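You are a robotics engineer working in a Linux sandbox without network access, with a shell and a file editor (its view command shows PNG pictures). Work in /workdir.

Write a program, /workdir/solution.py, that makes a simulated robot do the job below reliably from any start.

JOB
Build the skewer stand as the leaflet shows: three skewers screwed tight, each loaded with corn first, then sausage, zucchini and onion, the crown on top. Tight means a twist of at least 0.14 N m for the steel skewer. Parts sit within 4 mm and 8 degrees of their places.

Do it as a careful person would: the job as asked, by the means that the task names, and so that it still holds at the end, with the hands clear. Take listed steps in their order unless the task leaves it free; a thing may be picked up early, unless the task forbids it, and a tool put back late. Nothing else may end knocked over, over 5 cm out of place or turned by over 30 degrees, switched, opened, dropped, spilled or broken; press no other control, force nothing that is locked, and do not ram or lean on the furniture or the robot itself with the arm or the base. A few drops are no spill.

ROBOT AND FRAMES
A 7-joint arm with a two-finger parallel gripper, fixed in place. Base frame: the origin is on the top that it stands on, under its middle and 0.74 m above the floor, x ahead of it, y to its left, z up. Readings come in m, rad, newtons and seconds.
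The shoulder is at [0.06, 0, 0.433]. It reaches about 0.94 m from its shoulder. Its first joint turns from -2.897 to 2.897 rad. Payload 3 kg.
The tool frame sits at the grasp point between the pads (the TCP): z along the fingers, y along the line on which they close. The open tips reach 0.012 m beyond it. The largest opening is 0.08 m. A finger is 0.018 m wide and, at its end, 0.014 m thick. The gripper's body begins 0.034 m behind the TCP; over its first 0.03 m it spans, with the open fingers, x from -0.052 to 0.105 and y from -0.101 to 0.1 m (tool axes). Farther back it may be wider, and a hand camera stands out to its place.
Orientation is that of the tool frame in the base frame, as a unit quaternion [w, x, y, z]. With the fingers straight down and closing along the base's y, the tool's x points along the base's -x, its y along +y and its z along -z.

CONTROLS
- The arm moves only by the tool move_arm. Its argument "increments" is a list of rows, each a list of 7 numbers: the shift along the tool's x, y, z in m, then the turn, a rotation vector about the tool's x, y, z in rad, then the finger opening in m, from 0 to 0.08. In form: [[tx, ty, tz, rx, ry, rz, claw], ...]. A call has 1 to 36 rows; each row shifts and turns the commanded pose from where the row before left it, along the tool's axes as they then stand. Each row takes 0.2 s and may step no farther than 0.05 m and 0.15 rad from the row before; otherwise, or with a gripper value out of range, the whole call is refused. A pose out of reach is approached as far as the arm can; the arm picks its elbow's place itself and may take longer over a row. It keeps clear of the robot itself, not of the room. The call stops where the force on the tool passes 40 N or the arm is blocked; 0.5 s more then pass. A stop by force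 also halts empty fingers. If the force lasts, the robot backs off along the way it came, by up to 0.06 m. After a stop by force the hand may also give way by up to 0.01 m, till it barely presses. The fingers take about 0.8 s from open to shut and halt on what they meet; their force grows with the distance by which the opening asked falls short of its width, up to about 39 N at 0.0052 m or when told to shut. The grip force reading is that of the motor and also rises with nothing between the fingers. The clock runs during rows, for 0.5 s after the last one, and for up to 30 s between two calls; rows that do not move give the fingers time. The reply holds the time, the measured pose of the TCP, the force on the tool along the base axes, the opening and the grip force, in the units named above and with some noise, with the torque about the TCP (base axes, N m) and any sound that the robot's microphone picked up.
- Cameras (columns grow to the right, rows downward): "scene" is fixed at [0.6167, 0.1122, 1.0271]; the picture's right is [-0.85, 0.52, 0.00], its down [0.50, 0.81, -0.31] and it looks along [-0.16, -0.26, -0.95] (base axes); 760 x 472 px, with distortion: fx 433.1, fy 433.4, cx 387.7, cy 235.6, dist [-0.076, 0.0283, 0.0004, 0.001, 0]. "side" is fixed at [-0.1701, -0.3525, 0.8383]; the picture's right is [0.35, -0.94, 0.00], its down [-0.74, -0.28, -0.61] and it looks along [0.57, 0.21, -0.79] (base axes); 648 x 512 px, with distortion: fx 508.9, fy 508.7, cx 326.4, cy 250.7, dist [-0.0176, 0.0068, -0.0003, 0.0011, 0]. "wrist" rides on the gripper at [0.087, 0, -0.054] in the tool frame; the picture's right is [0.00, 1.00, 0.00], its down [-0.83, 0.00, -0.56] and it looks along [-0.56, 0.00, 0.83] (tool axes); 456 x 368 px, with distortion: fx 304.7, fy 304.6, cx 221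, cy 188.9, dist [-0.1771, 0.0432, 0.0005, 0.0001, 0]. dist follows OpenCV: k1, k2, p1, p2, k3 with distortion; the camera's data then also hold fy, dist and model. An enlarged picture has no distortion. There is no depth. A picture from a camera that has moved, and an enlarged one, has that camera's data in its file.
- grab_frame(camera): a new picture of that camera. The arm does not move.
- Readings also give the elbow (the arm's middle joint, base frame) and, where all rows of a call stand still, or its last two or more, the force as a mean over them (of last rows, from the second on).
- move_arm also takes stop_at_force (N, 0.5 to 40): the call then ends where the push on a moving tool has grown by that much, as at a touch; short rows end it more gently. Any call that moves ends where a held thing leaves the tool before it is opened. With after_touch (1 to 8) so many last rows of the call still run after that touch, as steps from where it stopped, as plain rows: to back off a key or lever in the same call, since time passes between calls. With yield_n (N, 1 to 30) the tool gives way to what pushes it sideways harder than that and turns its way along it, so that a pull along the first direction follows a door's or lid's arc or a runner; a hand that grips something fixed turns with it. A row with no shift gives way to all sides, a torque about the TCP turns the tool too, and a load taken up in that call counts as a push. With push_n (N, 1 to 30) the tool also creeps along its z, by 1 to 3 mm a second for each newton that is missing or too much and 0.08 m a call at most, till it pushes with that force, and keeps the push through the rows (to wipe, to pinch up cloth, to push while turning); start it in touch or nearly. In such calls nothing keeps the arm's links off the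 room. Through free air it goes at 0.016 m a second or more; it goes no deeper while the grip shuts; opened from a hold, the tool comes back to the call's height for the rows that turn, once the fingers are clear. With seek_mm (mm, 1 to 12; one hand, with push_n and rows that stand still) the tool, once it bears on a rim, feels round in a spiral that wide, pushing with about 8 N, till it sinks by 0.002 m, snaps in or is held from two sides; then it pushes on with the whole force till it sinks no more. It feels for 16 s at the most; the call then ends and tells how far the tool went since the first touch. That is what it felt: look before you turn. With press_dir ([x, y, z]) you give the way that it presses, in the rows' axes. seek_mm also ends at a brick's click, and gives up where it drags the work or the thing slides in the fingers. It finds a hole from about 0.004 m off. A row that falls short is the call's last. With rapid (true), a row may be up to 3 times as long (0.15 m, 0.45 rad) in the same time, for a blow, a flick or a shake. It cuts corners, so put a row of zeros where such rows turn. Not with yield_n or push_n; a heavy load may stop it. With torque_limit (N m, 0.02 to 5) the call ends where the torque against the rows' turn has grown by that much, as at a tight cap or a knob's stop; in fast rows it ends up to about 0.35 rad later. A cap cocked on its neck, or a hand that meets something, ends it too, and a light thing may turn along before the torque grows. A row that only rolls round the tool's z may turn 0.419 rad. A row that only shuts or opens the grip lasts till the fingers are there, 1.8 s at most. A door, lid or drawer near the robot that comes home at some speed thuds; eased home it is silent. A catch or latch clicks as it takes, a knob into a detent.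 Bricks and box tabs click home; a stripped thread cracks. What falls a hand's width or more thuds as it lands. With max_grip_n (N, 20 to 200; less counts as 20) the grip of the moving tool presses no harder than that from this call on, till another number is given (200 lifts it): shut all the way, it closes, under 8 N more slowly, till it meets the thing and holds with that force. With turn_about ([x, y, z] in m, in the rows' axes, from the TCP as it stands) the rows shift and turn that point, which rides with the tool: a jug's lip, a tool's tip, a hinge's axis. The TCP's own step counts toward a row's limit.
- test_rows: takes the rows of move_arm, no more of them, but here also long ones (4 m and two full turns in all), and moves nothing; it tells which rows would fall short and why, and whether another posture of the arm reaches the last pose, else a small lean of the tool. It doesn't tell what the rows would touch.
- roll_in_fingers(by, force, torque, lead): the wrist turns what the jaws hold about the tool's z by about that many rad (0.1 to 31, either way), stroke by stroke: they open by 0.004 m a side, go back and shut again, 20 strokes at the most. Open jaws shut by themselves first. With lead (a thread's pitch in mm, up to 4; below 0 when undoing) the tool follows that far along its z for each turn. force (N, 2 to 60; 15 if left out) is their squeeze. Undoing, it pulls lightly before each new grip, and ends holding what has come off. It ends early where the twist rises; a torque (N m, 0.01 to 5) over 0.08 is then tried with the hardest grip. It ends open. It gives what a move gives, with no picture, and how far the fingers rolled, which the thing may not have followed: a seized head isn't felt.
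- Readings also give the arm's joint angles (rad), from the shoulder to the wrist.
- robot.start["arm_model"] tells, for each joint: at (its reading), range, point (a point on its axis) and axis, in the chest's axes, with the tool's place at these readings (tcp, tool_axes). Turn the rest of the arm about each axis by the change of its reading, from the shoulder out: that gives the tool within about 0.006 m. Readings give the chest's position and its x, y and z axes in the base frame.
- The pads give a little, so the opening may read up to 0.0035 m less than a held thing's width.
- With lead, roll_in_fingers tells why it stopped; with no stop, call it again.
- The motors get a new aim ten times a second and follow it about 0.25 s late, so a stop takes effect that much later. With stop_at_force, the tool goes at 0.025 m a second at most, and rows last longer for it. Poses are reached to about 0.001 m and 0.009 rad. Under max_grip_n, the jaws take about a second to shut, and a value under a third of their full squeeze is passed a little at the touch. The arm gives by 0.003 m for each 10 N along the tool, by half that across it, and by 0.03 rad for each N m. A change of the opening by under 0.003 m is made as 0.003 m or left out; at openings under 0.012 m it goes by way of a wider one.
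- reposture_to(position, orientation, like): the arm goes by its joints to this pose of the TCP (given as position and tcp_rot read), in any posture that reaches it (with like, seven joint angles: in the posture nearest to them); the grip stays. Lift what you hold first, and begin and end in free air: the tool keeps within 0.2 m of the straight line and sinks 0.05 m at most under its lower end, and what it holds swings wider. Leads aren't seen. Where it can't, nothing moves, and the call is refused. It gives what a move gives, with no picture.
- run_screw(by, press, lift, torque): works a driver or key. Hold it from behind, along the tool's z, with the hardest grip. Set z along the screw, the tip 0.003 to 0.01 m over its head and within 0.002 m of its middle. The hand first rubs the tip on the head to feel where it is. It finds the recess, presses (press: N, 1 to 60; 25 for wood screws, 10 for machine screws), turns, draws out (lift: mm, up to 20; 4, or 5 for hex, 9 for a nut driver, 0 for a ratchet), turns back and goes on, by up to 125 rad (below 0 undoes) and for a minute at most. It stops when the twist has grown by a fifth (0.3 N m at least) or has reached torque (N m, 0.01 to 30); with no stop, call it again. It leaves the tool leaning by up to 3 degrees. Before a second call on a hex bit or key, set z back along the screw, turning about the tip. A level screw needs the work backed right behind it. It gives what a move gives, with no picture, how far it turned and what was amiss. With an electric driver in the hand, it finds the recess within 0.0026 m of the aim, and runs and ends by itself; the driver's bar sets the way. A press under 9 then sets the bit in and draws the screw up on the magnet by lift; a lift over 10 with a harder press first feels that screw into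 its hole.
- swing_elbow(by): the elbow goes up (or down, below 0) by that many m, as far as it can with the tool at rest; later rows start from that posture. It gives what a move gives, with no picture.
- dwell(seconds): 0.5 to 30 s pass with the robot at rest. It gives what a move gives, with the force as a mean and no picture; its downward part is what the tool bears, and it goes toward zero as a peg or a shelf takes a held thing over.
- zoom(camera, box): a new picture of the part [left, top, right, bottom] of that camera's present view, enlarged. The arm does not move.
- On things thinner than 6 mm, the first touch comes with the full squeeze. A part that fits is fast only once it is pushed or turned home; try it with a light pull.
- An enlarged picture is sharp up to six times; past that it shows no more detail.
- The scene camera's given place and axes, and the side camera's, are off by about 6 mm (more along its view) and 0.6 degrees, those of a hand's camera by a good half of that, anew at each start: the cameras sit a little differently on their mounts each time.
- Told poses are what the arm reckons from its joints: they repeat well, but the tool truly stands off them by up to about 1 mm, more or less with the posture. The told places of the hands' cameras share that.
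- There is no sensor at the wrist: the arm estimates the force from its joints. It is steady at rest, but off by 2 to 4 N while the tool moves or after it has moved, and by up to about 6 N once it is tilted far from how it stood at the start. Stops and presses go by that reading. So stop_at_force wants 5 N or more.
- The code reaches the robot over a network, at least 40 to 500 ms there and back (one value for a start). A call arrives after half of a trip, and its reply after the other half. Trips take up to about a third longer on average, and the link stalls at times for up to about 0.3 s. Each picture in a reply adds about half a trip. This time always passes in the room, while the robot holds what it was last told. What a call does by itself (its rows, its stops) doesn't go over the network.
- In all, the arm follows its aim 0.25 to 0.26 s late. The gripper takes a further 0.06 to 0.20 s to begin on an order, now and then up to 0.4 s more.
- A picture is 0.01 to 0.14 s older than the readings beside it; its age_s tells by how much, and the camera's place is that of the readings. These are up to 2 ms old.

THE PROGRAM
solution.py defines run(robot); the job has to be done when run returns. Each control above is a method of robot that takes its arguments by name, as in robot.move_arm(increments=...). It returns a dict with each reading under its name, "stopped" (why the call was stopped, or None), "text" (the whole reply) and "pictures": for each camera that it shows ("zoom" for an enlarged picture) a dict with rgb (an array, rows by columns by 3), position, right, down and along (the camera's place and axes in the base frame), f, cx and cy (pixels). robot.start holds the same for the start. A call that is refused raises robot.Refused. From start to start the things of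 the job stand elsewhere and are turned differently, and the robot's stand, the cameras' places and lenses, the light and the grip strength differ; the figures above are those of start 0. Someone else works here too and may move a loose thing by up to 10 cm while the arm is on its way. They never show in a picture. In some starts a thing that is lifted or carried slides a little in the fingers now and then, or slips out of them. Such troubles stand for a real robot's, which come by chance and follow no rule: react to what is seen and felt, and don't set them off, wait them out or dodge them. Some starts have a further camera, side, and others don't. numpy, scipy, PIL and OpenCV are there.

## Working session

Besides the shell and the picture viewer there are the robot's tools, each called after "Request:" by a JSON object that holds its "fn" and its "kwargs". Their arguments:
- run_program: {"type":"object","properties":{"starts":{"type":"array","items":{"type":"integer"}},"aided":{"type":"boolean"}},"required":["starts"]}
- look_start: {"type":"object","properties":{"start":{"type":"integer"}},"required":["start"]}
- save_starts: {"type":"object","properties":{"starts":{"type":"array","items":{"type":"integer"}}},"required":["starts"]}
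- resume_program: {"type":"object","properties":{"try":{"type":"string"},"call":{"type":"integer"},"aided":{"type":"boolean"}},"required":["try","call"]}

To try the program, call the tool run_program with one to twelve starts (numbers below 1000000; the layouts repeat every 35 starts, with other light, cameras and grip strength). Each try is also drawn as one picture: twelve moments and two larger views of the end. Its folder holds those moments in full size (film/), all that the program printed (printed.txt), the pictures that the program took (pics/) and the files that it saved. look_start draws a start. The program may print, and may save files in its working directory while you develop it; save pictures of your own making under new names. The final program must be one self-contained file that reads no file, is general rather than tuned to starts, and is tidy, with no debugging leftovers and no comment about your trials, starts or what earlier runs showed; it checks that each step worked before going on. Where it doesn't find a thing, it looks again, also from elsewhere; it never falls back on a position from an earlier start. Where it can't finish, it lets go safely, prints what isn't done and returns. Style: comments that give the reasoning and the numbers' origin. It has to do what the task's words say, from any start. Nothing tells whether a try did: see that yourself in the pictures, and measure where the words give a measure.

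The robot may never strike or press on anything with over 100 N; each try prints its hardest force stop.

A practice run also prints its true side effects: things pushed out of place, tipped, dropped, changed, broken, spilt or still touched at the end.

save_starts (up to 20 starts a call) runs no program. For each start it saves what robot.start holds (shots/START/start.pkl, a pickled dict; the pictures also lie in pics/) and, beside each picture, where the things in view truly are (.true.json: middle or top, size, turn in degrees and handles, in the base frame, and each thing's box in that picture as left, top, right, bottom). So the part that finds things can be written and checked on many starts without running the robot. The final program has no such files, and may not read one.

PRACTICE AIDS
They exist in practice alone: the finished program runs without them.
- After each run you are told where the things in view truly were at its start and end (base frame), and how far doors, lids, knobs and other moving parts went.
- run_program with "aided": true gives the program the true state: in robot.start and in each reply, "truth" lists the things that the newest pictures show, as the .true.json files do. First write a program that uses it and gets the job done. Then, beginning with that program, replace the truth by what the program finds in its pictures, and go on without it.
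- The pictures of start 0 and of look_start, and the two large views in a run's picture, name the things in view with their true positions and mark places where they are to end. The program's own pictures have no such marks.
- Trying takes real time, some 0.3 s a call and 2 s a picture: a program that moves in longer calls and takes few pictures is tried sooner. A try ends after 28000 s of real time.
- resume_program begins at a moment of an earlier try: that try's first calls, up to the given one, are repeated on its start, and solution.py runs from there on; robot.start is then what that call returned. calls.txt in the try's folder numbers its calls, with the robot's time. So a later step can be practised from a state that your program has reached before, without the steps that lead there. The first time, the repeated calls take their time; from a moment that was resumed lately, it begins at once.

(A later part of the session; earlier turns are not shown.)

```bash
cd /workdir && cat src/j_hand.py src/k_job.py
```

```text
# ---------------------------------------------------------------------------- handling parts

FOOD_GRIP, FULL_GRIP = 20, 200  # N; the gentlest that the robot offers, and no limit
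# Where a part catches on a rim, it is tried again this far aside (tool axes), on two rings
# round the aim. The camera is least sure along x, so that comes first.
PECKS = [np.zeros(3), *circle(0.0011, 0, 6)[[0, 3, 1, 4, 2, 5]], *circle(0.0022, 0, 10)[[0, 5, 1, 6, 9, 4, 2, 7, 8, 3]]]


def squared(frame, height):
    """A part's pose in tool axes once the flat pads have closed on it at this height."""
    axis = unit(frame[:3, 2] * [1, 0, 1])
    turn = pose(turn=np.cross(frame[:3, 2], axis)) @ frame
    return pose(place(frame, height * UP) * [1, 0, 1] - height * axis, turn[:3, :3])


class Handler(Scout):
    """Takes parts, watches them in the fingers, and lets them go."""

    def __init__(self, robot):
        super().__init__(robot)
        self.in_sight = None  # the held part's pose as the camera measured it last

    def first_in_reach(self, plans, what):
        for plan in plans[:4]:
            route = self.layout.route(self.arm.tool, plan.path[-1], self.arm.reading["opening"], self.held)
            if route.gap > LEAST and self.arm.reaches(route.path + list(plan.path[::-1])):
                return plan
        raise Setback(f"there is no way to {what}")

    def in_vain(self, part, plan, why):
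        """Note a failed try, so that the next goes for another part or comes from another side."""
        part.misses += 1
        self.layout.bumps.append(plan.path[0])
        return Setback(f"the {part.kind} {why}")

    def reach_down(self, plans, what):
        """Put the open fingers round something, by the best of these plans. Returns that one."""
        plan = self.first_in_reach(plans, f"grip {what}")
        self.arm.opening = plan.opening
        self.travel(plan.path[-1])
        self.way_out = plan.path
        self.move(plan.path[::-1], stop_at_force=TOUCH + 2)
        return plan

    def close_in(self, part, planner):
        """Bring the open fingers to just before a part, looking on the way. Returns the plan."""
        for _ in range(3):
            plan = self.first_in_reach(planner(), f"reach the {part.kind}")
            planned = part.pose
            self.arm.opening = 0.08
            self.travel(plan.path[-1])
            views = [self.look()]
            self.notice(views[0])
            self.watch_pan(views[0])
            if part not in self.layout.loose or part.belief < SURE:
                raise self.in_vain(part, plan, "is not where it was")
            self.locate(part, views)
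            plan = self.layout.adapted(plan, planned, part)
            if plan is None:
                continue
            planned, self.way_out, self.arm.opening = part.pose, plan.path, plan.opening
            self.move(plan.path[:1:-1], rest=2)
            views.append(self.look())
            if not self.locate(part, views):
                raise self.in_vain(part, plan, "does not look as it should")
            plan = self.layout.adapted(plan, planned, part)
            if plan is not None:
                self.way_out = plan.path
                return plan
            self.withdraw()
        raise Setback(f"the {part.kind} cannot be approached")

    def make_room(self, part):
        """Pull a slice to a better place, if it lies where the hand would hardly get round it."""
        if not part.misses and any(plan.gap > ENOUGH / 2 for plan in self.layout.plan_take(part, self.arm.tool)):
            return
        pull = self.layout.best_pull(part, self.arm.tool)
        if pull is None:
            return
        plan = self.close_in(part, lambda: self.layout.plan_drag(part, pull, self.arm.tool))
        self.move([shifted(plan.path[0], 0.005 * UP)], stop_at_force=TOUCH)
        self.arm.sink(0.009, gently=0.009)
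        self.move(self.arm.tool @ plan.work[1:], push_n=TOUCH)
        part.pose, part.seen_from = shifted(part.pose, pull), np.inf
        self.way_out = descents(self.arm.tool[None], 0.1)[0]
        self.withdraw()

    def take(self, part, puts=None):
        if part.kind in FOODS:
            self.make_room(part)
        plan = self.close_in(part, lambda: self.layout.plan_take(part, self.arm.tool, puts))
        height, width = GRIPS[part.kind]
        if not self.arm.follow(list(plan.path[1::-1]), stop_at_force=TOUCH):
            raise self.in_vain(part, plan, "lies where the hand meets something")
        self.arm.grip(0.0, max_grip_n=FOOD_GRIP if part.kind in FOODS else FULL_GRIP)
        self.held = Part(part.kind, squared(inverse(self.arm.tool) @ part.pose, height))
        self.in_sight = self.measure_held(self.look(), self.held.pose, 0.002).pose
        if not self.gripping():
            self.let_go()
            raise self.in_vain(part, plan, "is not between the fingers")
        self.layout.loose.remove(part)
        self.withdraw()

    def gripping(self):
        """Whether the opening fits the held part; the pads give by up to 0.0035."""
        return -0.004 < self.arm.reading["opening"] - GRIPS[self.held.kind][1] < 0.003

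    def measure_held(self, view, guess, reach):
        doubt = np.array([0.5, 0.5, 0.5, 12, 12, 12 * (self.held.kind == "crown")]) * reach
        if self.held.kind == "skewer":
            doubt[2:5] = 0
        found = fit(SHAPES[self.held.kind], view.tool @ guess, [view], doubt, reach)
        return found._replace(pose=inverse(view.tool) @ found.pose)

    def check_grip(self, view):
        """Compare the held part with how it looked when it was gripped, and follow it if it has slid."""
        if not self.gripping():
            raise Setback(f"the {self.held.kind} has slipped")
        now = likelier(*(self.measure_held(view, self.in_sight, reach) for reach in (0.002, 0.008)))
        outline = circle(0.015, top_of(self.held.kind), 8)
        before, after = (view.pixels(place(view.tool @ frame, outline)) for frame in (self.in_sight, now.pose))
        slide = np.linalg.norm(after - before, axis=1).mean() * np.linalg.norm(place(view.tool, now.pose[:3, 3]) - view.eye) / view.focal[0]
        if now.support < (0.48 if self.held.kind in FOODS else 0.3) or slide > 0.002:  # steel shows few edges
            raise Setback(f"the {self.held.kind} has slid in the fingers")
        if slide > 0.0007:
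            self.held.pose = squared(now.pose @ inverse(self.in_sight) @ self.held.pose, GRIPS[self.held.kind][0])
            self.in_sight = now.pose

    def let_go(self):
        self.arm.grip(min(GRIPS[self.held.kind][1] + RELEASE, 0.08))
        self.held = None

    def set_down(self):
        """Stand the held part on a free, level place, to take it anew."""
        held = self.held
        for spot_ in self.layout.free_places(held.kind, self.arm.tool[:3, 3])[:12]:
            yaws = YAWS[:16:4] if held.kind == "crown" else YAWS[:1]
            plans = [plan for yaw in yaws for plan in self.layout.plan_put(held, pose(spot_) @ yaw, HOVER - GRIPS[held.kind][0], self.arm.tool)]
            plans = [plan for plan in plans if plan.gap > ENOUGH]
            if plans:
                break
        plan = self.first_in_reach(plans, f"set the {held.kind} down")
        self.travel(plan.path[-1])
        self.way_out = plan.path
        self.move([shifted(plan.path[0], 0.02 * UP)])
        self.arm.sink(0.028, gently=0.028)
        part = Part(held.kind, self.layout.room.flat(self.arm.tool @ held.pose))
        self.let_go()
        self.layout.loose.append(part)
        self.withdraw()

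    def find(self, kind, count, first=()):
        """Search till so many loose parts of a kind are known. A slice that has fallen askew is laid flat."""
        self.arm.opening = 0.08
        if self.search({kind: count}, first) or kind not in FOODS:
            return
        fallen = self.search_fallen(kind, first)
        if fallen:
            self.layout.loose = [part for part in self.layout.loose if apart(part.spot, fallen.spot) > 0.03]
            plan = self.reach_down(self.layout.plan_pick_up(fallen, self.arm.tool), f"the fallen {kind}")
            self.arm.grip(0.0, max_grip_n=FOOD_GRIP)
            self.held = Part(kind, plan.work)
            if not self.gripping():
                raise Setback(f"the fallen {kind} is not between the fingers")
            self.withdraw()
            self.set_down()

    def lower_onto(self, plan, deep_enough):
        """Line the held part up by eye and lower it along a plan, till its underside is deep enough."""
        on_pan = inverse(self.layout.pan) @ plan.path[0] @ self.held.pose
        drop = plan.path[-1, 2, 3] - plan.path[0, 2, 3]
        self.travel(plan.path[-1])
        self.way_out = descents(plan.path[:1], max(drop, HOVER - plan.path[0, 2, 3]))[0]
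        for aside in PECKS:
            view = self.look()
            self.check_grip(view)
            self.locate_pan(view)
            goal = self.layout.pan @ on_pan @ inverse(self.held.pose)
            goal = shifted(goal, goal[:3, :3] @ aside * [1, 1, 0])
            self.arm.steer(self.held.pose[:3, 3], place(goal, self.held.pose[:3, 3]), 4)
            self.arm.sink(self.arm.tool[2, 3] - goal[2, 3], gently=2.5 * ABOVE)
            if self.gripping() and (self.arm.tool @ self.held.pose)[2, 3] < deep_enough:
                return
            self.move([shifted(goal, (drop + 0.003) * UP), shifted(goal, drop * UP)], rest=1)
        raise Setback(f"the {self.held.kind} does not go on")

    def get_free(self):
        """Open the fingers unless they hold a loose part, and get the hand up."""
        if self.held and not self.gripping():
            self.let_go()
        elif not self.held and self.arm.reading["grip_force"] > 5:
            self.arm.grip(min(self.arm.reading["opening"] + RELEASE, 0.08))
        self.withdraw()

    def recover(self):
        """After a setback: get the hand up and empty, and find out where things are now."""
        held, below = self.held, self.arm.tool[:3, 3] * [1, 1, 0]
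        self.get_free()
        if held and not self.held:
            self.find(held.kind, self.layout.missing(held.kind), [below])
        elif self.surveyed and not held:
            self.notice(self.look())
        if self.surveyed:
            self.follow_pan()
        if self.held:
            self.set_down()


# ---------------------------------------------------------------------------- the job

TRIES = 8  # for each part
LEAD = 0.001  # the thread's pitch
# A skewer is seated after three turns, and it follows the fingers to within 4 %. Much more
# would do harm: a seated rod rolls between the pads and drags the pan along.
SPIN = 3.18 * TURN
TIGHT = 0.14  # N m, as the job asks
WRENCH_GRIP = 30  # N; on a foot that gives about 0.3 N m, and more would twist the pan round
STROKES = (1, 1, 1, 5 / 6, 4 / 6, 3 / 6)  # on a foot, as shares of the longest


class Builder(Handler):
    """The leaflet's steps. Each can be begun again after a setback."""

    def __init__(self, robot):
        super().__init__(robot)
        self.to_spin = 0.0  # how far the newest skewer has yet to be turned by its rod

    def steps(self):
        steps = {"find the parts": self.survey, "make room round the pan": self.draw_pan}
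        for index in range(3):
            steps[f"screw on skewer {index + 1}"] = partial(self.screw_on, index)
            steps[f"tighten skewer {index + 1}"] = partial(self.tighten, index)
        for kind, index in product(FOODS, range(3)):
            steps[f"put {kind} on skewer {index + 1}"] = partial(self.load, kind, index)
        return {**steps, "put the crown on": partial(self.load, "crown", 2)}

    def persist(self, name, step, recover):
        """Do a step, recovering and trying again after each setback; returns whether it is done."""
        for attempt in range(TRIES):
            try:
                if attempt:
                    recover()
                step()
                return True
            except (Setback, self.robot.Refused) as why:
                print(f"Try {attempt + 1} to {name} failed: {why}")
        return False

    def fetch(self, kind, puts):
        """Take the part of this kind that is surest and, of equals, most in the way: nearest to the pan."""
        self.unwind()
        self.find(kind, 1)
        parts = [part for part in self.layout.loose if part.kind == kind]
        if not parts:
            raise Setback(f"no {kind} is to be seen")
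        middle = self.layout.pan[:3, 3]
        self.take(min(parts, key=lambda part: apart(part.spot, middle) - 2 * part.belief + 0.3 * part.misses), puts)

    def draw_pan(self):
        """Draw the pan forward a little if it stands so near the leaflet that a foot could not be turned."""
        plans = self.layout.plan_draw(self.arm.tool)
        if plans:
            plan = self.reach_down(plans, "a stud")
            self.arm.grip(0.0)
            self.layout.pan, self.way_out = shifted(self.layout.pan, plan.work), backed(plan.path, plan.work, 1)
            self.move(self.way_out[:1], stop_at_force=3 * TOUCH)
            self.arm.grip(plan.opening)
            self.withdraw()
            self.follow_pan(moved=True)

    def turning(self, index, start, angle, step=0.13, lead=0.0):
        """Poses that turn the hand clockwise about a stud, sinking by lead for each turn."""
        stud = self.layout.stud(index)
        return [stud @ pose(-lead * part / TURN * UP, -part * UP) @ inverse(stud) @ start
                for part in np.linspace(0, angle, 2 + int(abs(angle) / step))[1:]]

    def set_on(self, index):
        """Set a skewer on its stud. Returns the plan for turning it, with the fingers still on its rod."""
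        _, self.layout.order = self.layout.best_order(self.layout.pan)
        self.fetch("skewer", lambda held: self.layout.plan_strokes(index, held))
        plan = self.first_in_reach(self.layout.plan_strokes(index, self.held), "screw the skewer on")
        down = plan._replace(path=np.array([shifted(plan.path[0], -0.004 * UP), plan.path[-1]]))
        self.lower_onto(down, (THREAD_START + STUD_TOP) / 2)
        self.held, self.to_spin = None, SPIN
        self.layout.stacks[index].append("skewer")
        return plan

    def screw_on(self, index):
        """Spin a skewer down by its rod, stroke by stroke."""
        plan = self.reach_down(self.layout.plan_strokes(index), "the rod") if self.layout.stacks[index] else self.set_on(index)
        start = self.arm.tool
        self.way_out = descents(start[None], HOVER - start[2, 3])[0]
        strokes = max(1, int(np.ceil(self.to_spin / plan.work)))
        angle = self.to_spin / strokes
        # Each stroke returns the way it went, so the fingers find the rod where they left
        # it. Only an upright hand turns quickly without straying.
        step = 0.3 if tilt(start) > np.pi - 0.05 else 0.14
        there = [start, *self.turning(index, start, angle, step, LEAD)]
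        there, back = there + there[-1:] * 2, there[::-1] + there[:1] * 2
        rows = self.arm.rows(there + back, start, [0.0] * len(there) + [plan.opening] * len(back))
        self.arm.opening = plan.opening
        for _ in range(strokes):
            if not self.arm.send(rows, rapid=True):
                raise Setback(self.arm.reading["stopped"])
            self.to_spin -= angle
        self.withdraw()

    def wrench(self, index, start, angle, opening):
        """Grip a skewer's foot, turn it, let go and turn back. Returns the twist at the stroke's end.

        The torque reading wanders by 0.1 N m with every move, but by only half that as the
        fingers open, so the twist is taken to be what drops then.
        """
        self.arm.grip(0.0, max_grip_n=WRENCH_GRIP)
        if abs(self.arm.reading["opening"] - 2 * FOOT_RADIUS) > 0.004:
            raise Setback("the skewer's foot is not between the fingers")
        there = self.turning(index, start, angle, 0.14)
        self.move(there)
        loaded = self.arm.reading["wrist_torque"][2]
        self.arm.grip(opening)
        twist = loaded - self.arm.reading["wrist_torque"][2]
        self.move(there[-2::-1] + [start])
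        return twist

    def tighten(self, index):
        """The thin rod slips before it is tight, so the last 25 degrees are turned by the foot.

        The pads bite on it only once in 30 degrees, and best in a brisk stroke. So three
        strokes sweep more than that; the others end earlier, to feel the twist in a bite.
        A low reading is a reason to tighten again, but not to leave the stand unfinished.
        """
        twist = TIGHT
        for _ in range(3):
            if twist < TIGHT / 2:  # it hardly resists, so it may not be down yet
                self.to_spin = SPIN / 2
                self.screw_on(index)
            self.unwind()
            self.follow_pan()
            if not self.layout.plan_tighten(index):
                self.take(min(self.layout.likely(), key=lambda part: apart(part.spot, self.layout.pan[:3, 3])))
                self.set_down()
            plan = self.reach_down(self.layout.plan_tighten(index), "the foot")
            start = self.arm.tool
            twists = [self.wrench(index, start, share * plan.work, plan.opening) for share in STROKES]
            twist = np.mean(sorted(twists)[-2:])
            self.withdraw()
            self.follow_pan()
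            if twist >= TIGHT + 0.03:  # the two highest of some noisy readings overstate it by so much
                return
        print(f"Skewer {index + 1} was turned till the pads slipped; the twist felt like {twist:.2f} N m.")

    def load(self, kind, index):
        layout, stack = self.layout, self.layout.stacks[index]
        if kind not in stack:
            self.fetch(kind, lambda held: layout.plan_load(held, index, self.arm.tool))
            plan = self.first_in_reach(layout.plan_load(self.held, index, self.arm.tool), f"put the {kind} on")
            self.lower_onto(plan, TIPS - 0.008)
            self.let_go()
            stack.append(kind)
            self.withdraw()
        self.arm.grip(0.08)
        if not self.in_place(Part(kind, layout.home(kind, index))):
            # It may only be hidden. It has gone astray if there is a loose one too many.
            if self.search({kind: layout.missing(kind) + 1}):
                stack.remove(kind)
                raise Setback(f"the {kind} is not on the stand")
            print(f"The {kind} went on, but could not be seen in its place.")

    def stand_clear(self):
        """Leave the hand empty and high over the table."""
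        self.get_free()
        if self.held:
            self.set_down()
        if self.layout:
            angle, _, _, twist, _, _ = polar(self.arm.tool)
            self.travel(from_polar([angle, 0.4, 0.4, twist, 0, 0]))


def run(robot):
    builder = Builder(robot)
    left = builder.steps()
    for name, step in list(left.items()):
        if not builder.persist(name, step, builder.recover):
            break
        del left[name]
    builder.persist("take the hand away", builder.stand_clear, builder.get_free)
    print(f"Not done: {', '.join(left)}." if left else "The stand is built.")
```

```bash
cd /workdir && cat src/f_world.py src/g_arm.py
```

```text
# ---------------------------------------------------------------------------- clearance

SHOULDER = np.array([0.06, 0.0, 0.433])  # from the robot's description
# Twist is the hand's heading less that of the arm; at 0 the camera is on the robot's side.
# The last joint allows -119 to 209 degrees, of which 14 at each end are kept in reserve.
TWIST_MIDDLE, TWIST_PLAY = np.radians(45), np.radians(150)
PLATE = np.array([[-0.19, -0.13, 0.06], [0.157, 0.217, 0.102]])  # the robot's foot plate
THIRDS = np.array([pose(turn=k * TURN / 3 * UP) for k in range(3)])
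AMPLE = 0.03  # any wider gap is as good as this one


class Box:
    """A block in some frame's axes, with its edges rounded by a radius."""

    def __init__(self, low, high, frame=np.eye(4), rounding=0.0):
        self.pose, self.rounding = frame @ pose(np.add(low, high) / 2), rounding
        self.half = (np.subtract(high, low) / 2 - rounding).clip(0)
        self.corners = place(self.pose, np.unique(self.half * list(product((-1, 1), repeat=3)), axis=0))

    def distance_within(self, points):
        """Distance of points given in the block's own axes; below 0 inside."""
        beyond = abs(points) - self.half
        return np.linalg.norm(beyond.clip(0), axis=-1) + beyond.max(-1).clip(max=0) - self.rounding

    def distance(self, points):
        return self.distance_within(place(inverse(self.pose), points))

    def rim(self, step):
        """Points round the edge of the top."""
        corners = self.corners[[1, 5, 7, 3, 1]]
        return np.vstack([line(start, end, step) for start, end in zip(corners, corners[1:])])


def hand_boxes(opening):
    """The hand and wrist in tool axes."""
    boxes = [
        Box((-0.022, -0.102, -0.10), (0.022, 0.102, -0.034), rounding=0.008),  # body
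        Box((-0.053, -0.015, -0.083), (-0.02, 0.015, -0.045), rounding=0.003),  # cable socket
        Box((0.02, -0.005, -0.098), (0.085, 0.005, -0.071)),  # camera stalk
        Box((-0.013,) * 3, (0.013,) * 3, pose((0.094, 0, -0.068), (0, -0.597, 0))),  # camera
        Box((-0.044, -0.044, -0.156), (0.044, 0.044, -0.104), rounding=0.026),  # last link
        Box((-0.03, -0.094, -0.145), (0.03, 0, -0.10), rounding=0.02),  # its grip
        Box((-0.007, 0.03, -0.128), (0.007, 0.098, -0.09), rounding=0.007),  # the cable
        Box((-0.046, -0.046, -0.30), (0.046, 0.046, -0.11), rounding=0.046),  # its motor
    ]
    for side in (pose(), pose(turn=np.pi * UP)):
        boxes.append(Box((-0.009, opening / 2, -0.012), (0.009, opening / 2 + 0.014, 0.012), side))
        boxes.append(Box((-0.011, opening / 2, -0.037), (0.011, opening / 2 + 0.027, -0.012), side))
    return boxes


def drums(kind):
    """A part as upright cylinders: the middle of each one's underside, its radius and its height."""
    if kind in FOODS:
        return [(np.zeros(3), *FOODS[kind][:2])]
    if kind == "skewer":
        return [(np.zeros(3), FOOT_RADIUS, FOOT_HEIGHT), (np.zeros(3), ROD_RADIUS, SKEWER_LENGTH)]
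    if kind == "pan":
        return ([(np.zeros(3), PAN_RADIUS, PAN_HEIGHT)]
                + [((HANDLE_END - 0.01, side * (HANDLE_SIDE - 0.01), 0), 0.011, PAN_HEIGHT) for side in (-1, 1)]
                + [(stud, ROD_RADIUS, STUD_TOP) for stud in -circle(STUD_CIRCLE, 0, 3)])
    return ([(np.zeros(3), KNOB_RADIUS, KNOB_TOP)]
            + [(ring, RING_RADIUS, RING_HEIGHT) for ring in circle(STUD_CIRCLE, 0, 3)]
            + [(arm, 0.007, 2 * RING_HEIGHT) for arm in circle(STUD_CIRCLE / 2, 0, 3)])


def part_boxes(kind, frame):
    return [Box((-radius, -radius, 0), (radius, radius, height), frame @ pose(middle), min(radius, height) / 2.5)
            for middle, radius, height in drums(kind)]


@cache
def part_points(kind):
    """Points on a part's surface, 0.012 apart at most, so that no finger fits between."""
    return np.vstack([circle(radius, z, 3 + int(radius / 0.002), middle)
                      for middle, radius, height in drums(kind) for z in line([0], [height], 0.012)[:, 0]])


def hide_part(view, kind, frame):
    for middle, radius, height in drums(kind):
        view.hide(place(frame, np.vstack([circle(radius + 0.002, z, 12, middle) for z in (-0.001, height + 0.002)])))


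class Posture:
    """The arm's posture for each of some tool poses, with the elbow up or swung to the left.

    The lengths are those of the arm's model: 0.327 from shoulder to elbow, 0.393 on to the
    wrist, 0.088 across to the last joint and 0.207 along that to the TCP. The forearm's own
    axis runs 0.212 rad steeper than the line from elbow to wrist.
    """
    UPPER, FORE, STRETCHED = 0.3266, 0.3928, 0.7194

    def __init__(self, tools, swing=0.0):
        axis = tools[:, :3, 2]
        behind = tools[:, :3, 3] - 0.207 * axis
        hinge = left = unit(np.cross(UP, behind - SHOULDER))
        for _ in range(4):
            aside = unit(np.cross(hinge, axis))
            wrist = behind + 0.088 * aside
            span = np.linalg.norm(wrist - SHOULDER, axis=1, keepdims=True)
            out, left = (wrist - SHOULDER) / span, unit(np.cross(UP, wrist - SHOULDER))
            above = np.cos(swing) * np.cross(out, left) + np.sin(swing) * left
            left = np.cross(above, out)
            bend = np.arccos(((span ** 2 + self.FORE ** 2 - self.UPPER ** 2) / (2 * span * self.FORE)).clip(-1, 1))
            forearm = np.cos(bend + 0.212) * out - np.sin(bend + 0.212) * above
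            # Where forearm and tool are nearly in line, the elbow gives way instead of the hinge.
            across = np.cross(forearm, axis)
            hinge = unit(across * np.sign(dot(across, left)) + 0.25 * left)
        elbow = wrist - self.FORE * (np.cos(bend) * out - np.sin(bend) * above)
        self.wrist, self.span = wrist, span[:, 0]
        self.wrist_bend = np.arctan2(dot(np.cross(forearm, axis), hinge), dot(forearm, axis))[:, 0]
        self.twist = np.arctan2(-dot(tools[:, :3, 0], hinge), dot(tools[:, :3, 0], aside))[:, 0]
        balls = [(wrist - back * forearm + side * hinge, 0.05)  # the forearm bulges to the left
                 for back in (0, 0.08, 0.16) for side in (0, 0.04, 0.08)]
        # Rather than bend the wrist backward, the arm may roll its forearm round the tool's axis.
        for roll in np.outer((-1.9, -1.3, -0.65, 0.65, 1.3, 1.9), ramp(self.wrist_bend, 0.15, -0.2)):
            bulge = behind + Rotation.from_rotvec(roll[:, None] * axis).apply(wrist + 0.08 * hinge - behind)
            balls.append((bulge, 0.05))
        balls += [(wrist - back * forearm, 0.065) for back in (0.24, 0.32)]
        balls += [(elbow + side * left, 0.07) for side in (-0.05, 0.05)]
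        self.balls = np.stack([centre for centre, _ in balls], 1)
        self.radii = np.array([radius for _, radius in balls])

    def possible(self):
        """Whether the joints allow each pose: their ranges in the model, less a margin."""
        return ((self.span > 0.222) & (self.span < self.STRETCHED - 0.003) & (self.wrist_bend > -0.45)
                & (abs(wrap(self.twist - TWIST_MIDDLE)) < TWIST_PLAY))


class Room:
    """What stands fast: blocks, and points on the thin things that could poke the hand's flat sides."""

    def __init__(self, corner, leaflet, board):
        self.corner, self.frames = corner, (leaflet, board)
        slope = pose((LEAFLET_FOOT, 0, 0), (0, -LEAFLET_LEAN, 0))
        length = LEAFLET_TOP / np.cos(LEAFLET_LEAN)
        self.card = Box((-0.006, LEAFLET_FROM, 0), (0, LEAFLET_TO, length), leaflet @ slope)
        self.prop = Box((-0.13, LEAFLET_FROM + OVERHANG, 0), (0, LEAFLET_TO - OVERHANG, length), leaflet @ slope)
        self.board, self.plate = Box(*BOARD, board), Box(*PLATE)
        self.fixtures = [
            Box((-1, -1, -1), (2, 0, 2), corner),  # side wall
            Box((-1, -1, -1), (-0.005, 2, 2), corner),  # back wall
            Box((-1, 0.3, 0.23), (0.03, 2, 2), corner),  # its window frame
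            self.card, self.prop,
            Box((-0.13, WORK_WIDTH, 0), (0, 2, length), corner @ slope),  # the other leaflet
            Box((0, WORK_WIDTH, 0), (0.52, 2, 0.13), corner),  # the jars
        ]
        self.robot = [self.plate, Box((-0.085, -0.085, -0.43), (0.085, 0.085, 0.1), pose(SHOULDER), 0.085)]
        inward = line([0], [OVERHANG], 0.01)[:, 0]
        ends = product([-0.002], [*LEAFLET_FROM + inward, *LEAFLET_TO - inward], line([0], [length], 0.01)[:, 0])
        self.points = np.vstack([place(leaflet @ slope, list(ends))]
                                + [self.plate.rim(0.012) - drop * UP for drop in (0, 0.04)])

    def distance(self, points, blocks=None):
        return np.min([block.distance(points) for block in blocks or self.fixtures + self.robot], 0)

    def headroom(self, points):
        """How far points are above the table or the cutting board."""
        return np.minimum(points[..., 2], self.board.distance(points))

    def past_board(self, points):
        """How far points lie beyond the board's edge, seen from above; below 0 on the board."""
        return (abs(place(inverse(self.board.pose), points)) - self.board.half)[..., :2].max(-1)

    def flat(self, frame):
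        """A part's pose, laid flat on the board or, at least half a foot's radius from it, on the table."""
        height = BOARD_HEIGHT * (self.past_board(frame[:3, 3]) < FOOT_RADIUS / 2)
        return pose((*frame[:2, 3], height), heading(frame[:3, 0]) * UP)

    def rests(self, kind, frame):
        """How a part seen about here may lie, the likeliest first: flat, or propped on the board's edge."""
        spot, found = frame[:3, 3] * [1, 1, 0], [self.flat(frame)]
        local, half, beyond = place(inverse(self.board.pose), spot) * [1, 1, 0], self.board.half, self.past_board(spot)
        if kind in FOODS and FOOT_RADIUS / 2 < beyond < FOODS[kind].radius + 0.015:
            radius, height = FOODS[kind][:2]
            outward = self.board.pose[:3, :3] @ unit((local - local.clip(0.01 - half, half - 0.01)) * [1, 1, 0])
            # Propped up, its top face lies about 0.007 farther out than its underside.
            lean = np.arctan(BOARD_HEIGHT / (radius + np.clip(beyond - 0.007, 0, radius)))
            propped = pose(spot + np.sin(lean) * (radius * UP - height * outward), lean * np.cross(UP, outward))
            found.insert(0 if beyond < radius + 0.003 else 1, propped)
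        return found

    def in_line(self, eye, point):
        """Whether neither the leaflet nor the plate lies between an eye and a point."""
        return self.distance(line(eye, point, 0.005), [self.card, self.prop, self.plate]).min() > 0

    def on_table(self, point, margin=0.0):
        x, y, _ = place(inverse(self.corner), point)
        return margin < x < TABLE_DEPTH - margin and margin < y < WORK_WIDTH - margin

    def shows(self, eye, point, margin=0.01):
        """Whether something that an eye seems to see at a point can be a thing on the table."""
        return self.on_table(point, margin) and self.in_line(eye, point)

    def above_table(self, tools, boxes):
        """For each tool pose, whether the boxes stay clear of the table and of the board with its rim."""
        gap = least_over_corners(self.headroom, tools, boxes).clip(max=0.002)
        return narrowed(gap, self.board.rim(0.004), tools, boxes) > 0.0015

    def clearance(self, tools, boxes, points):
        """For each tool pose, the least gap from arm and boxes to the room or these points."""
        gap = least_over_corners(self.distance, tools, boxes).clip(max=AMPLE)
        points = np.vstack([points, self.points])
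        tall = cKDTree(points[points[:, 2] > PLATE[1, 2] + 0.001])
        for swing in (-0.15, 0.3):  # on the way down the elbow drifts, mostly to the left
            arm = Posture(tools, swing)
            to_arm = np.minimum(self.distance(arm.balls, self.fixtures), tall.query(arm.balls)[0]) - arm.radii
            gap = np.minimum(gap, to_arm.min(1))
        return narrowed(gap, points, tools, boxes)


def least_over_corners(distance, tools, boxes):
    """For each tool pose, the least of a distance over the rounded corners of these boxes."""
    corners = np.vstack([box.corners for box in boxes])
    rounding = np.concatenate([np.full(len(box.corners), box.rounding) for box in boxes])
    return (distance(corners @ tools[:, :3, :3].transpose(0, 2, 1) + tools[:, None, :3, 3]) - rounding).min(1)


def narrowed(gap, points, tools, boxes):
    """Each tool pose's gap, or the distance from its boxes to these points if that is less."""
    gap, tree = gap.copy(), cKDTree(points)
    for box in boxes:
        # Only points that could narrow the gap count, and none where the hand is deep in something.
        frames = tools @ box.pose
        reach = (np.linalg.norm(box.half) + box.rounding + gap.clip(0)) * (gap > -0.01)
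        near = tree.query_ball_point(frames[:, :3, 3], reach, return_sorted=False)
        owner = np.repeat(np.arange(len(tools)), [len(some) for some in near])
        offset = points[np.fromiter(chain(*near), int)] - frames[owner, :3, 3]
        np.minimum.at(gap, owner, box.distance_within(np.einsum("ni,nij->nj", offset, frames[owner, :3, :3])))
    return gap


# ---------------------------------------------------------------------------- the arm

FINGERS_DOWN = pose(turn=np.diag([-1.0, 1.0, -1.0]))
TOUCH = 6.0  # N; the force reading wanders by up to 4 N in motion


def bearing(point):
    return heading(point - SHOULDER)


def hand_pose(position, twist, pitch=0.0):
    """Fingers down; with a pitch above 0 the hand leans away from its camera."""
    position = np.asarray(position, float)
    return pose(position, (bearing(position) + twist) * UP) @ FINGERS_DOWN @ pose(turn=(0, pitch, 0))


def polar(tool):
    """A tool pose as bearing, radius, height, twist and lean (two numbers)."""
    position, turn = tool[:3, 3], (tool @ FINGERS_DOWN)[:3, :3]
    _, _, z, w = Rotation.from_matrix(turn).as_quat()
    yaw = 2 * np.arctan2(z, w)
    lean = rotation_vector(pose(turn=-yaw * UP)[:3, :3] @ turn)
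    twist = wrap(yaw - bearing(position) - TWIST_MIDDLE) + TWIST_MIDDLE
    return np.array([bearing(position), apart(position, SHOULDER), position[2], twist, *lean[:2]])


def from_polar(numbers):
    angle, radius, height, twist, *lean = numbers
    position = SHOULDER * [1, 1, 0] + radius * level(angle) + height * UP
    return pose(position, (angle + twist) * UP) @ pose(turn=(*lean, 0)) @ FINGERS_DOWN


def arc(start, end):
    """Poses from one to another, round the shoulder and within the last joint's range."""
    a, b = polar(start), polar(end)
    change = b - a
    length = np.linalg.norm([change[0] * max(a[1], b[1]), change[1], change[2]])
    angle = abs(change[0] + change[3]) + np.linalg.norm(change[4:])
    count = int(np.ceil(max(length / 0.045, angle / 0.135, 1e-9)))
    return [from_polar(a + change * k / count) for k in range(1, count + 1)]


def straight(start, end):
    shift, turn = end[:3, 3] - start[:3, 3], rotation_vector(end @ inverse(start))
    count = int(np.ceil(max(np.linalg.norm(shift) / 0.049, np.linalg.norm(turn) / 0.148, 1e-9)))
    return [pose(start[:3, 3] + shift * k / count, pose(turn=turn * k / count)[:3, :3] @ start[:3, :3])
            for k in range(1, count + 1)]


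class Arm:
    """Moves are worked out from the measured pose, so that errors do not add up."""

    def __init__(self, robot):
        self.robot, self.reading = robot, robot.start
        self.opening = min(robot.start["opening"], 0.08)

    @property
    def tool(self):
        w, x, y, z = self.reading["tcp_rot"]
        return pose(self.reading["position"], Rotation.from_quat([x, y, z, w]).as_matrix())

    def rows(self, poses, start=None, openings=None):
        """The robot rounds each row to four decimals, so each row makes up for those before it."""
        reached, rows = self.tool if start is None else start, []
        for goal, opening in zip(poses, openings or repeat(self.opening)):
            step = inverse(reached) @ goal
            row = np.r_[step[:3, 3], rotation_vector(step), opening].round(4)
            reached = reached @ pose(row[:3], row[3:6])
            rows.append(row.tolist())
        return rows

    def send(self, rows, **options):
        """Run rows; returns whether they ran to their end."""
        for first in range(0, len(rows), 36):
            self.reading = self.robot.move_arm(increments=rows[first:first + 36], **options)
            if self.reading["stopped"]:
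                return False
        return True

    def still(self, count):
        return [[0.0] * 6 + [float(self.opening)]] * count

    def follow(self, poses, rest=0, **options):
        """Go through these poses in steps that a row allows, then stand for some rows."""
        steps = [step for a, b in zip([self.tool, *poses], poses) for step in straight(a, b)]
        return self.send(self.rows(steps) + self.still(rest), **options)

    def steer(self, point, target, steps):
        """Sink by 0.001 at a time, bringing a point of the tool over a target.

        The joints stick and slip by about 0.001 of the tool's way, so corrections at rest
        only hunt to and fro. In steady small steps the arm follows to 0.0002.
        """
        for count in range(steps):
            off = (target - place(self.tool, point)) * [1, 1, 0]
            if count and np.linalg.norm(off) < 0.0003:
                break
            self.follow([shifted(self.tool, (0.7 if count else 1) * off - 0.001 * UP)])

    def sink(self, depth, gently=0.0):
        """Go straight down till something is touched; over the first part in steps of 0.001."""
        stops = [*np.arange(0.001, min(gently, depth), 0.001), depth]
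        return self.follow([shifted(self.tool, -stop * UP) for stop in stops], stop_at_force=TOUCH)

    def grip(self, opening, **options):
        self.opening = opening
        self.send(self.still(1), **options)

    def reaches(self, poses):
        """Ask the robot whether it can follow these poses."""
        picks = np.unique(np.linspace(0, len(poses) - 1, 36).astype(int))
        reply = self.robot.test_rows(increments=self.rows([poses[k] for k in picks]))
        return "every row is in reach" in reply["text"]

    @property
    def winding(self):
        """How far the upper arm's two turning joints have run against each other."""
        return abs(self.reading["joint angles"][2])

    def lift_elbow(self):
        """The arm picks its elbow's place itself, but the plans reckon with an elbow that is up.

        Once the upper arm is wound by nearly a quarter turn, lifting would wind it further.
        """
        out = unit(Posture(self.tool[None]).wrist[0] - SHOULDER)
        left, elbow = unit(np.cross(UP, out)), self.reading["elbow"] - SHOULDER
        if abs(np.arctan2(elbow @ left, elbow @ np.cross(out, left))) > 0.2 and self.winding < 1.4:
            self.reading = self.robot.swing_elbow(by=0.1)

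    def swing_to(self, goal):
        """Go by the joints into the posture with the elbow straight above the forearm.

        On long sweeps by rows the elbow drifts aside, towards the post of the robot's stand.
        """
        x, y, z, w = map(float, Rotation.from_matrix(goal[:3, :3]).as_quat())
        angle, radius, _, twist, _, _ = map(float, polar(goal))
        lean = 3 * (radius - 0.52)  # the upper arm's, by the arm's model
        self.reading = self.robot.reposture_to(
            position=[float(value) for value in goal[:3, 3]], orientation=[w, x, y, z],
            like=[angle, lean, 0.0, 2.3, 0.0, 1.2, -twist])
        self.send(self.still(1))
```

```bash
cd /workdir && cat src/c_room.py src/d_fit.py src/e_tshapes.py
```

```text
# ---------------------------------------------------------------------------- the room

def plan_of(views, cell):
    """A plan of the table's plane: each cell has the tones of the view most nearly above."""
    points = plan_grid((0.3, 0.0), 0.95, cell, 0.0)
    nearest = np.full(points.shape[:2], np.inf)
    layers = np.zeros((3, *nearest.shape), np.float32)
    for view in views:
        tones = view.tones(points)
        distance = np.where(tones.seen, apart(points, view.eye), np.inf)
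        layers = np.where(distance < nearest, tones[:3], layers)
        nearest = np.minimum(nearest, distance)
    return points, Tones(*layers, np.isfinite(nearest))


def wood_colour(views):
    """Warmth and pinkness of the table: of all bright colours near the robot, the commonest."""
    points, plan = plan_of(views, 0.01)
    near = plan.seen & (apart(points, (0, 0)) < 0.6)
    near &= plan.bright > np.percentile(plan.bright[near], 80) - 0.7
    near &= plan.warm > np.percentile(plan.warm[near], 35)
    return views[0].camera.wood + [np.median(plan.warm[near]), np.median(plan.pink[near])]


# The table stands in a corner. Its own axes start there: x along the side wall, y along the
# back wall. The leaflet, an A3 card, leans towards the back wall on a narrower prop.
TABLE_DEPTH = 0.795
LEAFLET_FROM, LEAFLET_TO, LEAFLET_FOOT = 0.238, 0.661, 0.19
LEAFLET_LEAN, LEAFLET_TOP, OVERHANG = np.radians(30), 0.264, 0.06
LEAFLET = np.array([(LEAFLET_FOOT - height * np.tan(LEAFLET_LEAN), side, height) for side, height in (
    (LEAFLET_FROM, 0), (LEAFLET_TO, 0), (LEAFLET_TO, LEAFLET_TOP), (LEAFLET_FROM, LEAFLET_TOP))])
BOARD_HEIGHT = 0.009
BOARD = np.array([[0.207, 0.112, -0.01], [0.498, 0.33, BOARD_HEIGHT]])  # the cutting board
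WORK_WIDTH = 0.92  # beyond it stand the jars and the leaflet of another job
BOARD_RIM = np.array(list(product(*BOARD.T[:2], [BOARD_HEIGHT])))[[0, 1, 3, 2, 0]]
BORDERS = [  # where the wood ends at something pale, with the wood on the left
    ((0.05, 0, 0), (TABLE_DEPTH - 0.02, 0, 0)),
    ((LEAFLET_FOOT, LEAFLET_TO, 0), (LEAFLET_FOOT, LEAFLET_FROM, 0)),
    ((-0.005, 0.95, 0), (-0.005, 0.02, 0)),
    *zip(BOARD_RIM, BOARD_RIM[1:]),
]


def find_corner(views):
    """The pose of the table's corner, from a search of all places and headings."""
    cell = 0.01
    points, plan = plan_of(views, cell)
    wood = np.where(plan.seen, ramp(plan.warm, -0.3, 0.05) - 0.5, 0).astype(np.float32)
    wood[plan.warm > 0.55] = 0  # floor and cupboards are browner still and tell nothing
    best_score, best = -np.inf, None
    for angle in np.radians(np.arange(0, 360, 2)):
        pattern = np.zeros((201, 201), np.float32)
        for (start, end), step in product(BORDERS, (-4, -3, -2, -1, 1, 2, 3, 4)):
            inward = level(heading(np.subtract(end, start)) + TURN / 4)
            strip = place(pose(turn=angle * UP), line(start, end, cell) + step * cell * inward)
            column, row, _ = np.round(strip / cell).astype(int).T + 100
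            pattern[row, column] = np.sign(step)
        score = cv2.filter2D(wood, -1, pattern, borderType=cv2.BORDER_CONSTANT)
        if score.max() > best_score:
            best_score, best = score.max(), pose(points.reshape(-1, 3)[score.argmax()], angle * UP)
    return best


def corner_shape(eye):
    """The foot of the side wall and of the leaflet: the two that the hand comes close to."""
    return np.vstack([straight_edge(start, end, COOLER, 0.006) for start, end in BORDERS[:2]])


def leaflet_shape(eye):
    a, b, c, d = LEAFLET
    return np.vstack([straight_edge(a, b, WARMER, 0.008), straight_edge(b, c, DARKER, 0.004),
                      straight_edge(c, d, ANY, 0.008), straight_edge(d, a, DARKER, 0.004)])


def board_shape(eye):
    return np.vstack([straight_edge(end, start, WARMER, 0.006) for start, end in BORDERS[3:]])


def find_room(views):
    """Leaflet and board stand square to the walls, but not always in the same place."""
    corner = fit(corner_shape, find_corner(views), views, (0.01, 0.01, 0, 0, 0, 0.025), 0.03, slack=0.002).pose
    leaflet = fit(leaflet_shape, corner, views, (0.005, 0.025, 0, 0, 0, 0.005), 0.06, slack=0.002).pose
    board = fit(board_shape, corner, views, (0.012, 0.012, 0, 0, 0, 0.005), 0.03, slack=0.002).pose
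    return Room(corner, leaflet, board)


# ---------------------------------------------------------------------------- fitting outlines

# A shape is a function of the eye's place (in the shape's axes) that lists the edges in sight.
# Walking along an edge, its inside is on the left. The contrast says how brightness, warmth
# and pinkness change from the inside out; ANY takes whatever change there is.
ANY, BRIGHTER, DARKER, WARMER, COOLER = (0, 0, 0), (1, 0, 0), (-1, 0, 0), (0, 1, 0), (0, -1, 0)
TONE_AXES = np.array([[1 / 3, 1 / 3, 1 / 3], [1, 0, -1], [1, -2, 1]])
CLEAR_EDGE = 0.12  # change over two pixels; grain alone stays under half of it
Fit = namedtuple("Fit", "pose support count")


def edge(points, along, contrast):
    return np.hstack([points, np.broadcast_to(along, np.shape(points)),
                      np.broadcast_to(contrast, np.shape(points))])


def straight_edge(start, end, contrast, step=0.002):
    return edge(line(start, end, step), np.subtract(end, start), contrast)


def round_edge(radius, height, contrast, centre=(0, 0, 0), count=48, keep=None):
    """A level circle; keep picks its points by their outward directions and places."""
    outward, points = circle(1, 0, count), circle(radius, height, count, centre)
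    edges = edge(points, np.cross(UP, outward), contrast)
    return edges if keep is None else edges[keep(outward, points)]


def facing(eye, low, high):
    """Picks the points of a circle by the cosine between their outward direction and the eye."""
    def keep(outward, points):
        sight = (eye - points) / np.linalg.norm(eye - points, axis=1, keepdims=True)
        cosine = (outward * sight).sum(1)
        return (cosine >= low) & (cosine <= high)
    return keep


class Probe:
    """Strength of the picture's edges across each point of a shape, as a view shows it."""

    def __init__(self, view, shape, frame, reach):
        edges = shape(place(inverse(frame), view.eye))
        body, along, contrast = edges[:, :3], edges[:, 3:6], edges[:, 6:]
        pixels = view.pixels(place(frame, body))
        tangent = view.pixels(place(frame, body + 1e-4 * along)) - pixels
        tangent /= np.linalg.norm(tangent, axis=1, keepdims=True) + 1e-12
        normal = tangent[:, ::-1] * [-1, 1]
        depth = np.linalg.norm(place(frame, body) - view.eye, axis=1)
        self.scale = np.median(depth) / view.focal[0]  # m for each pixel
        self.half = int(np.clip(reach / self.scale, 3, 45))
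        across = np.arange(-self.half - 1, self.half + 2)[None, :, None] * normal[:, None]
        strips = [view.read(pixels[:, None] + across + side * tangent[:, None]) for side in (-1.5, 0, 1.5)]
        rgb, seen = np.mean([strip[0] for strip in strips], 0), strips[1][1]
        slope = (rgb[:, 2:] - rgb[:, :-2]) / (rgb.mean(1, keepdims=True) + 8) @ TONE_AXES.T
        strength = np.where(contrast.any(1)[:, None], (slope * contrast[:, None]).sum(2),
                            np.linalg.norm(slope * [1, 0.7, 0.5], axis=2))
        strength *= seen[:, 2:] & seen[:, :-2]
        use = seen[:, self.half - 1:self.half + 4].all(1)
        self.strength, self.use = strength[use], use
        # How far each point moves across its edge, in pixels, as the shape's pose (six
        # numbers) and the camera's seat (six more) change.
        nudges = [pose(step[:3], step[3:]) for step in np.eye(6) * 1e-5]
        moved = [view.pixels(place(frame @ nudge, body)) for nudge in nudges]
        moved += [view.pixels(place(frame, body), view.camera.error @ nudge) for nudge in nudges]
        self.gain = ((np.array(moved) - pixels) * normal).sum(2).T[use] / 1e-5

    def score(self, changes, blur):
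        """For each trial change, how much edge there is within blur (m) of the moved points."""
        width = max(blur / self.scale, 0.5)
        near = cv2.dilate(self.strength.clip(0, 2.5 * CLEAR_EDGE), np.ones((1, 1 + 2 * int(width / 2))))
        near = cv2.GaussianBlur(near, (2 * int(width) + 3, 1), width / 2 + 0.3)
        near[:, [0, -1]] = 0
        index = np.round(changes @ self.gain.T).astype(int).clip(-self.half, self.half) + self.half
        return near[np.arange(len(near)), index].sum(1)

    def peaks(self):
        """Where the best edge lies for each point (m, outward), and whether it is a clear one."""
        strength, rows = self.strength, np.arange(len(self.strength))
        offset = np.arange(-self.half, self.half + 1)
        index = (strength * np.exp(-0.5 * (offset / self.half) ** 2))[:, 1:-1].argmax(1) + 1
        before, peak, after = (strength[rows, index + k] for k in (-1, 0, 1))
        fine = 0.5 * (after - before) / np.maximum(2 * peak - before - after, 1e-6)
        clear = (peak > CLEAR_EDGE / 2) & (peak >= before) & (peak >= after)
        return (offset[index] + fine.clip(-0.5, 0.5)) * self.scale, clear * ramp(peak, 0, CLEAR_EDGE)


def fit(shape, guess, views, doubt, reach, seat_doubt=np.zeros(6), slack=0.0004):
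    """Move a shape from its guessed pose till its edges lie on those in the views.

    doubt holds the spreads of the guess (shifts, then turns, in the shape's axes; 0 holds
    one fast) and reach how far its edges may be off. With seat_doubt the camera's seat is
    corrected too. slack is how far a real edge may lie from the ideal one.
    """
    camera, seat = views[0].camera, views[0].camera.error
    spread, change = np.r_[doubt, seat_doubt], np.zeros(12)

    def probes(within):
        camera.error = seat @ pose(change[6:9], change[9:])
        frame = guess @ pose(change[:3], change[3:6])
        found = (Probe(view, shape, frame, within) for view in views)
        return frame, [probe for probe in found if len(probe.gain) >= 8]

    # Textures hold many false edges, so random trials of the whole outline come first,
    # ever closer round the best so far.
    random = np.random.default_rng(0)
    for share in (1, 0.5, 0.25):
        seen = probes(reach * share)[1]
        trials = random.normal(size=(1500, 12)) * spread * share
        trials[0] = 0
        score = sum((probe.score(trials, reach * share / 5) for probe in seen), np.zeros(len(trials)))
        change += trials[score.argmax()]
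    # Then least squares. Errors along an outline are not independent: a view counts as a
    # dozen points, however many were read.
    for share in (4, 3, 2, 1.5, 1, 1):
        normal, right = np.eye(12), -change / np.maximum(spread, 1e-12)
        for probe in probes(max(2 * slack * share, 0.0))[1]:
            offset, clear = probe.peaks()
            limit = max(slack, probe.scale / 2)
            weight = clear / (1 + (offset / (limit * share)) ** 2) ** 2 * 12 / len(offset) / limit ** 2
            gain = probe.gain * probe.scale * spread
            normal, right = normal + gain.T * weight @ gain, right + gain.T * weight @ offset
        change += np.linalg.solve(normal, right) * spread
    frame, seen = probes(2 * slack)
    hits = [(clear > 0.5) & (abs(offset) < max(2 * slack, 1.2 * probe.scale))
            for probe in seen for offset, clear in [probe.peaks()]]
    hits = np.concatenate(hits + [np.zeros(0)])
    return Fit(frame, hits.mean() if len(hits) else 0.0, len(hits))


def likelier(near, wide):
    """A wide search always finds a few more edges in the background, so it has to win clearly."""
    return wide if wide.support > near.support + 0.2 else near


def pan_shape(eye):
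    """The dark pan's outline against the table: its rim and the handle that is flush with it."""
    contrast = np.add(BRIGHTER, 0.5 * np.array(WARMER))

    def beside_handle(low, high):
        return lambda outward, points: facing(eye, low, high)(outward, points) & (outward[:, 0] < 0.95)

    edges = [round_edge(PAN_RADIUS, PAN_HEIGHT, contrast, count=120, keep=beside_handle(-1, 0)),
             round_edge(PAN_RADIUS, 0.0, contrast, count=120, keep=beside_handle(0.1, 1))]
    for start, end in (((0.087, -HANDLE_SIDE), (HANDLE_END - 0.003, -HANDLE_SIDE)),
                       ((HANDLE_END - 0.003, HANDLE_SIDE), (0.087, HANDLE_SIDE)),
                       ((HANDLE_END, -0.016), (HANDLE_END, 0.016))):
        along = np.subtract(end, start)
        side_in_sight = (eye[:2] - start) @ [along[1], -along[0]] > 0
        height = HANDLE_UNDERSIDE if side_in_sight else HANDLE_TOP
        edges.append(straight_edge((*start, height), (*end, height), contrast, 0.001 if along[0] else 0.004))
    return np.vstack(edges)


def drum(eye, radius, low, high, contrast, waist=None):
    """The outline of an upright cylinder, which may bulge to a waist, and the rim of its top."""
    waist = waist or radius
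    spread = np.arccos(min(waist / np.linalg.norm(eye[:2]), 1))
    right, left = (waist * level(heading(eye) + side * spread) for side in (1, -1))
    a, b = (low + share * (high - low) for share in (0.25, 0.75))
    return np.vstack([round_edge(radius, high, contrast, count=36, keep=facing(eye, -1, 0)),
                      round_edge(radius, high, ANY, count=36, keep=facing(eye, 0, 1)),
                      round_edge(radius, low, contrast, count=36, keep=facing(eye, 0.15, 1)),
                      straight_edge(right + a * UP, right + b * UP, contrast, 0.004),
                      straight_edge(left + b * UP, left + a * UP, contrast, 0.004)])


def slice_shape(food):
    def shape(eye):
        return np.vstack([round_edge(HOLE_RADIUS, food.height, BRIGHTER, count=30),
                          drum(eye, food.face, 0.0, food.height, ANY, food.radius)])
    return shape


def skewer_shape(eye):
    """Only the top of the foot shows well: its side and the rod mirror the table."""
    return round_edge(FOOT_RADIUS, FOOT_HEIGHT, ANY)


def crown_shape(eye):
    edges = [drum(eye, KNOB_RADIUS, 0.012, KNOB_TOP, ANY)]
    for ring in circle(STUD_CIRCLE, 0, 3):
        edges += [round_edge(HOLE_RADIUS, RING_HEIGHT, ANY, ring, 16),
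                  round_edge(RING_RADIUS, RING_HEIGHT, ANY, ring, 24, lambda outward, _: outward @ unit(ring) > -0.8)]
    return np.vstack(edges)


SHAPES = {"skewer": skewer_shape, "crown": crown_shape, **{kind: slice_shape(food) for kind, food in FOODS.items()}}
```

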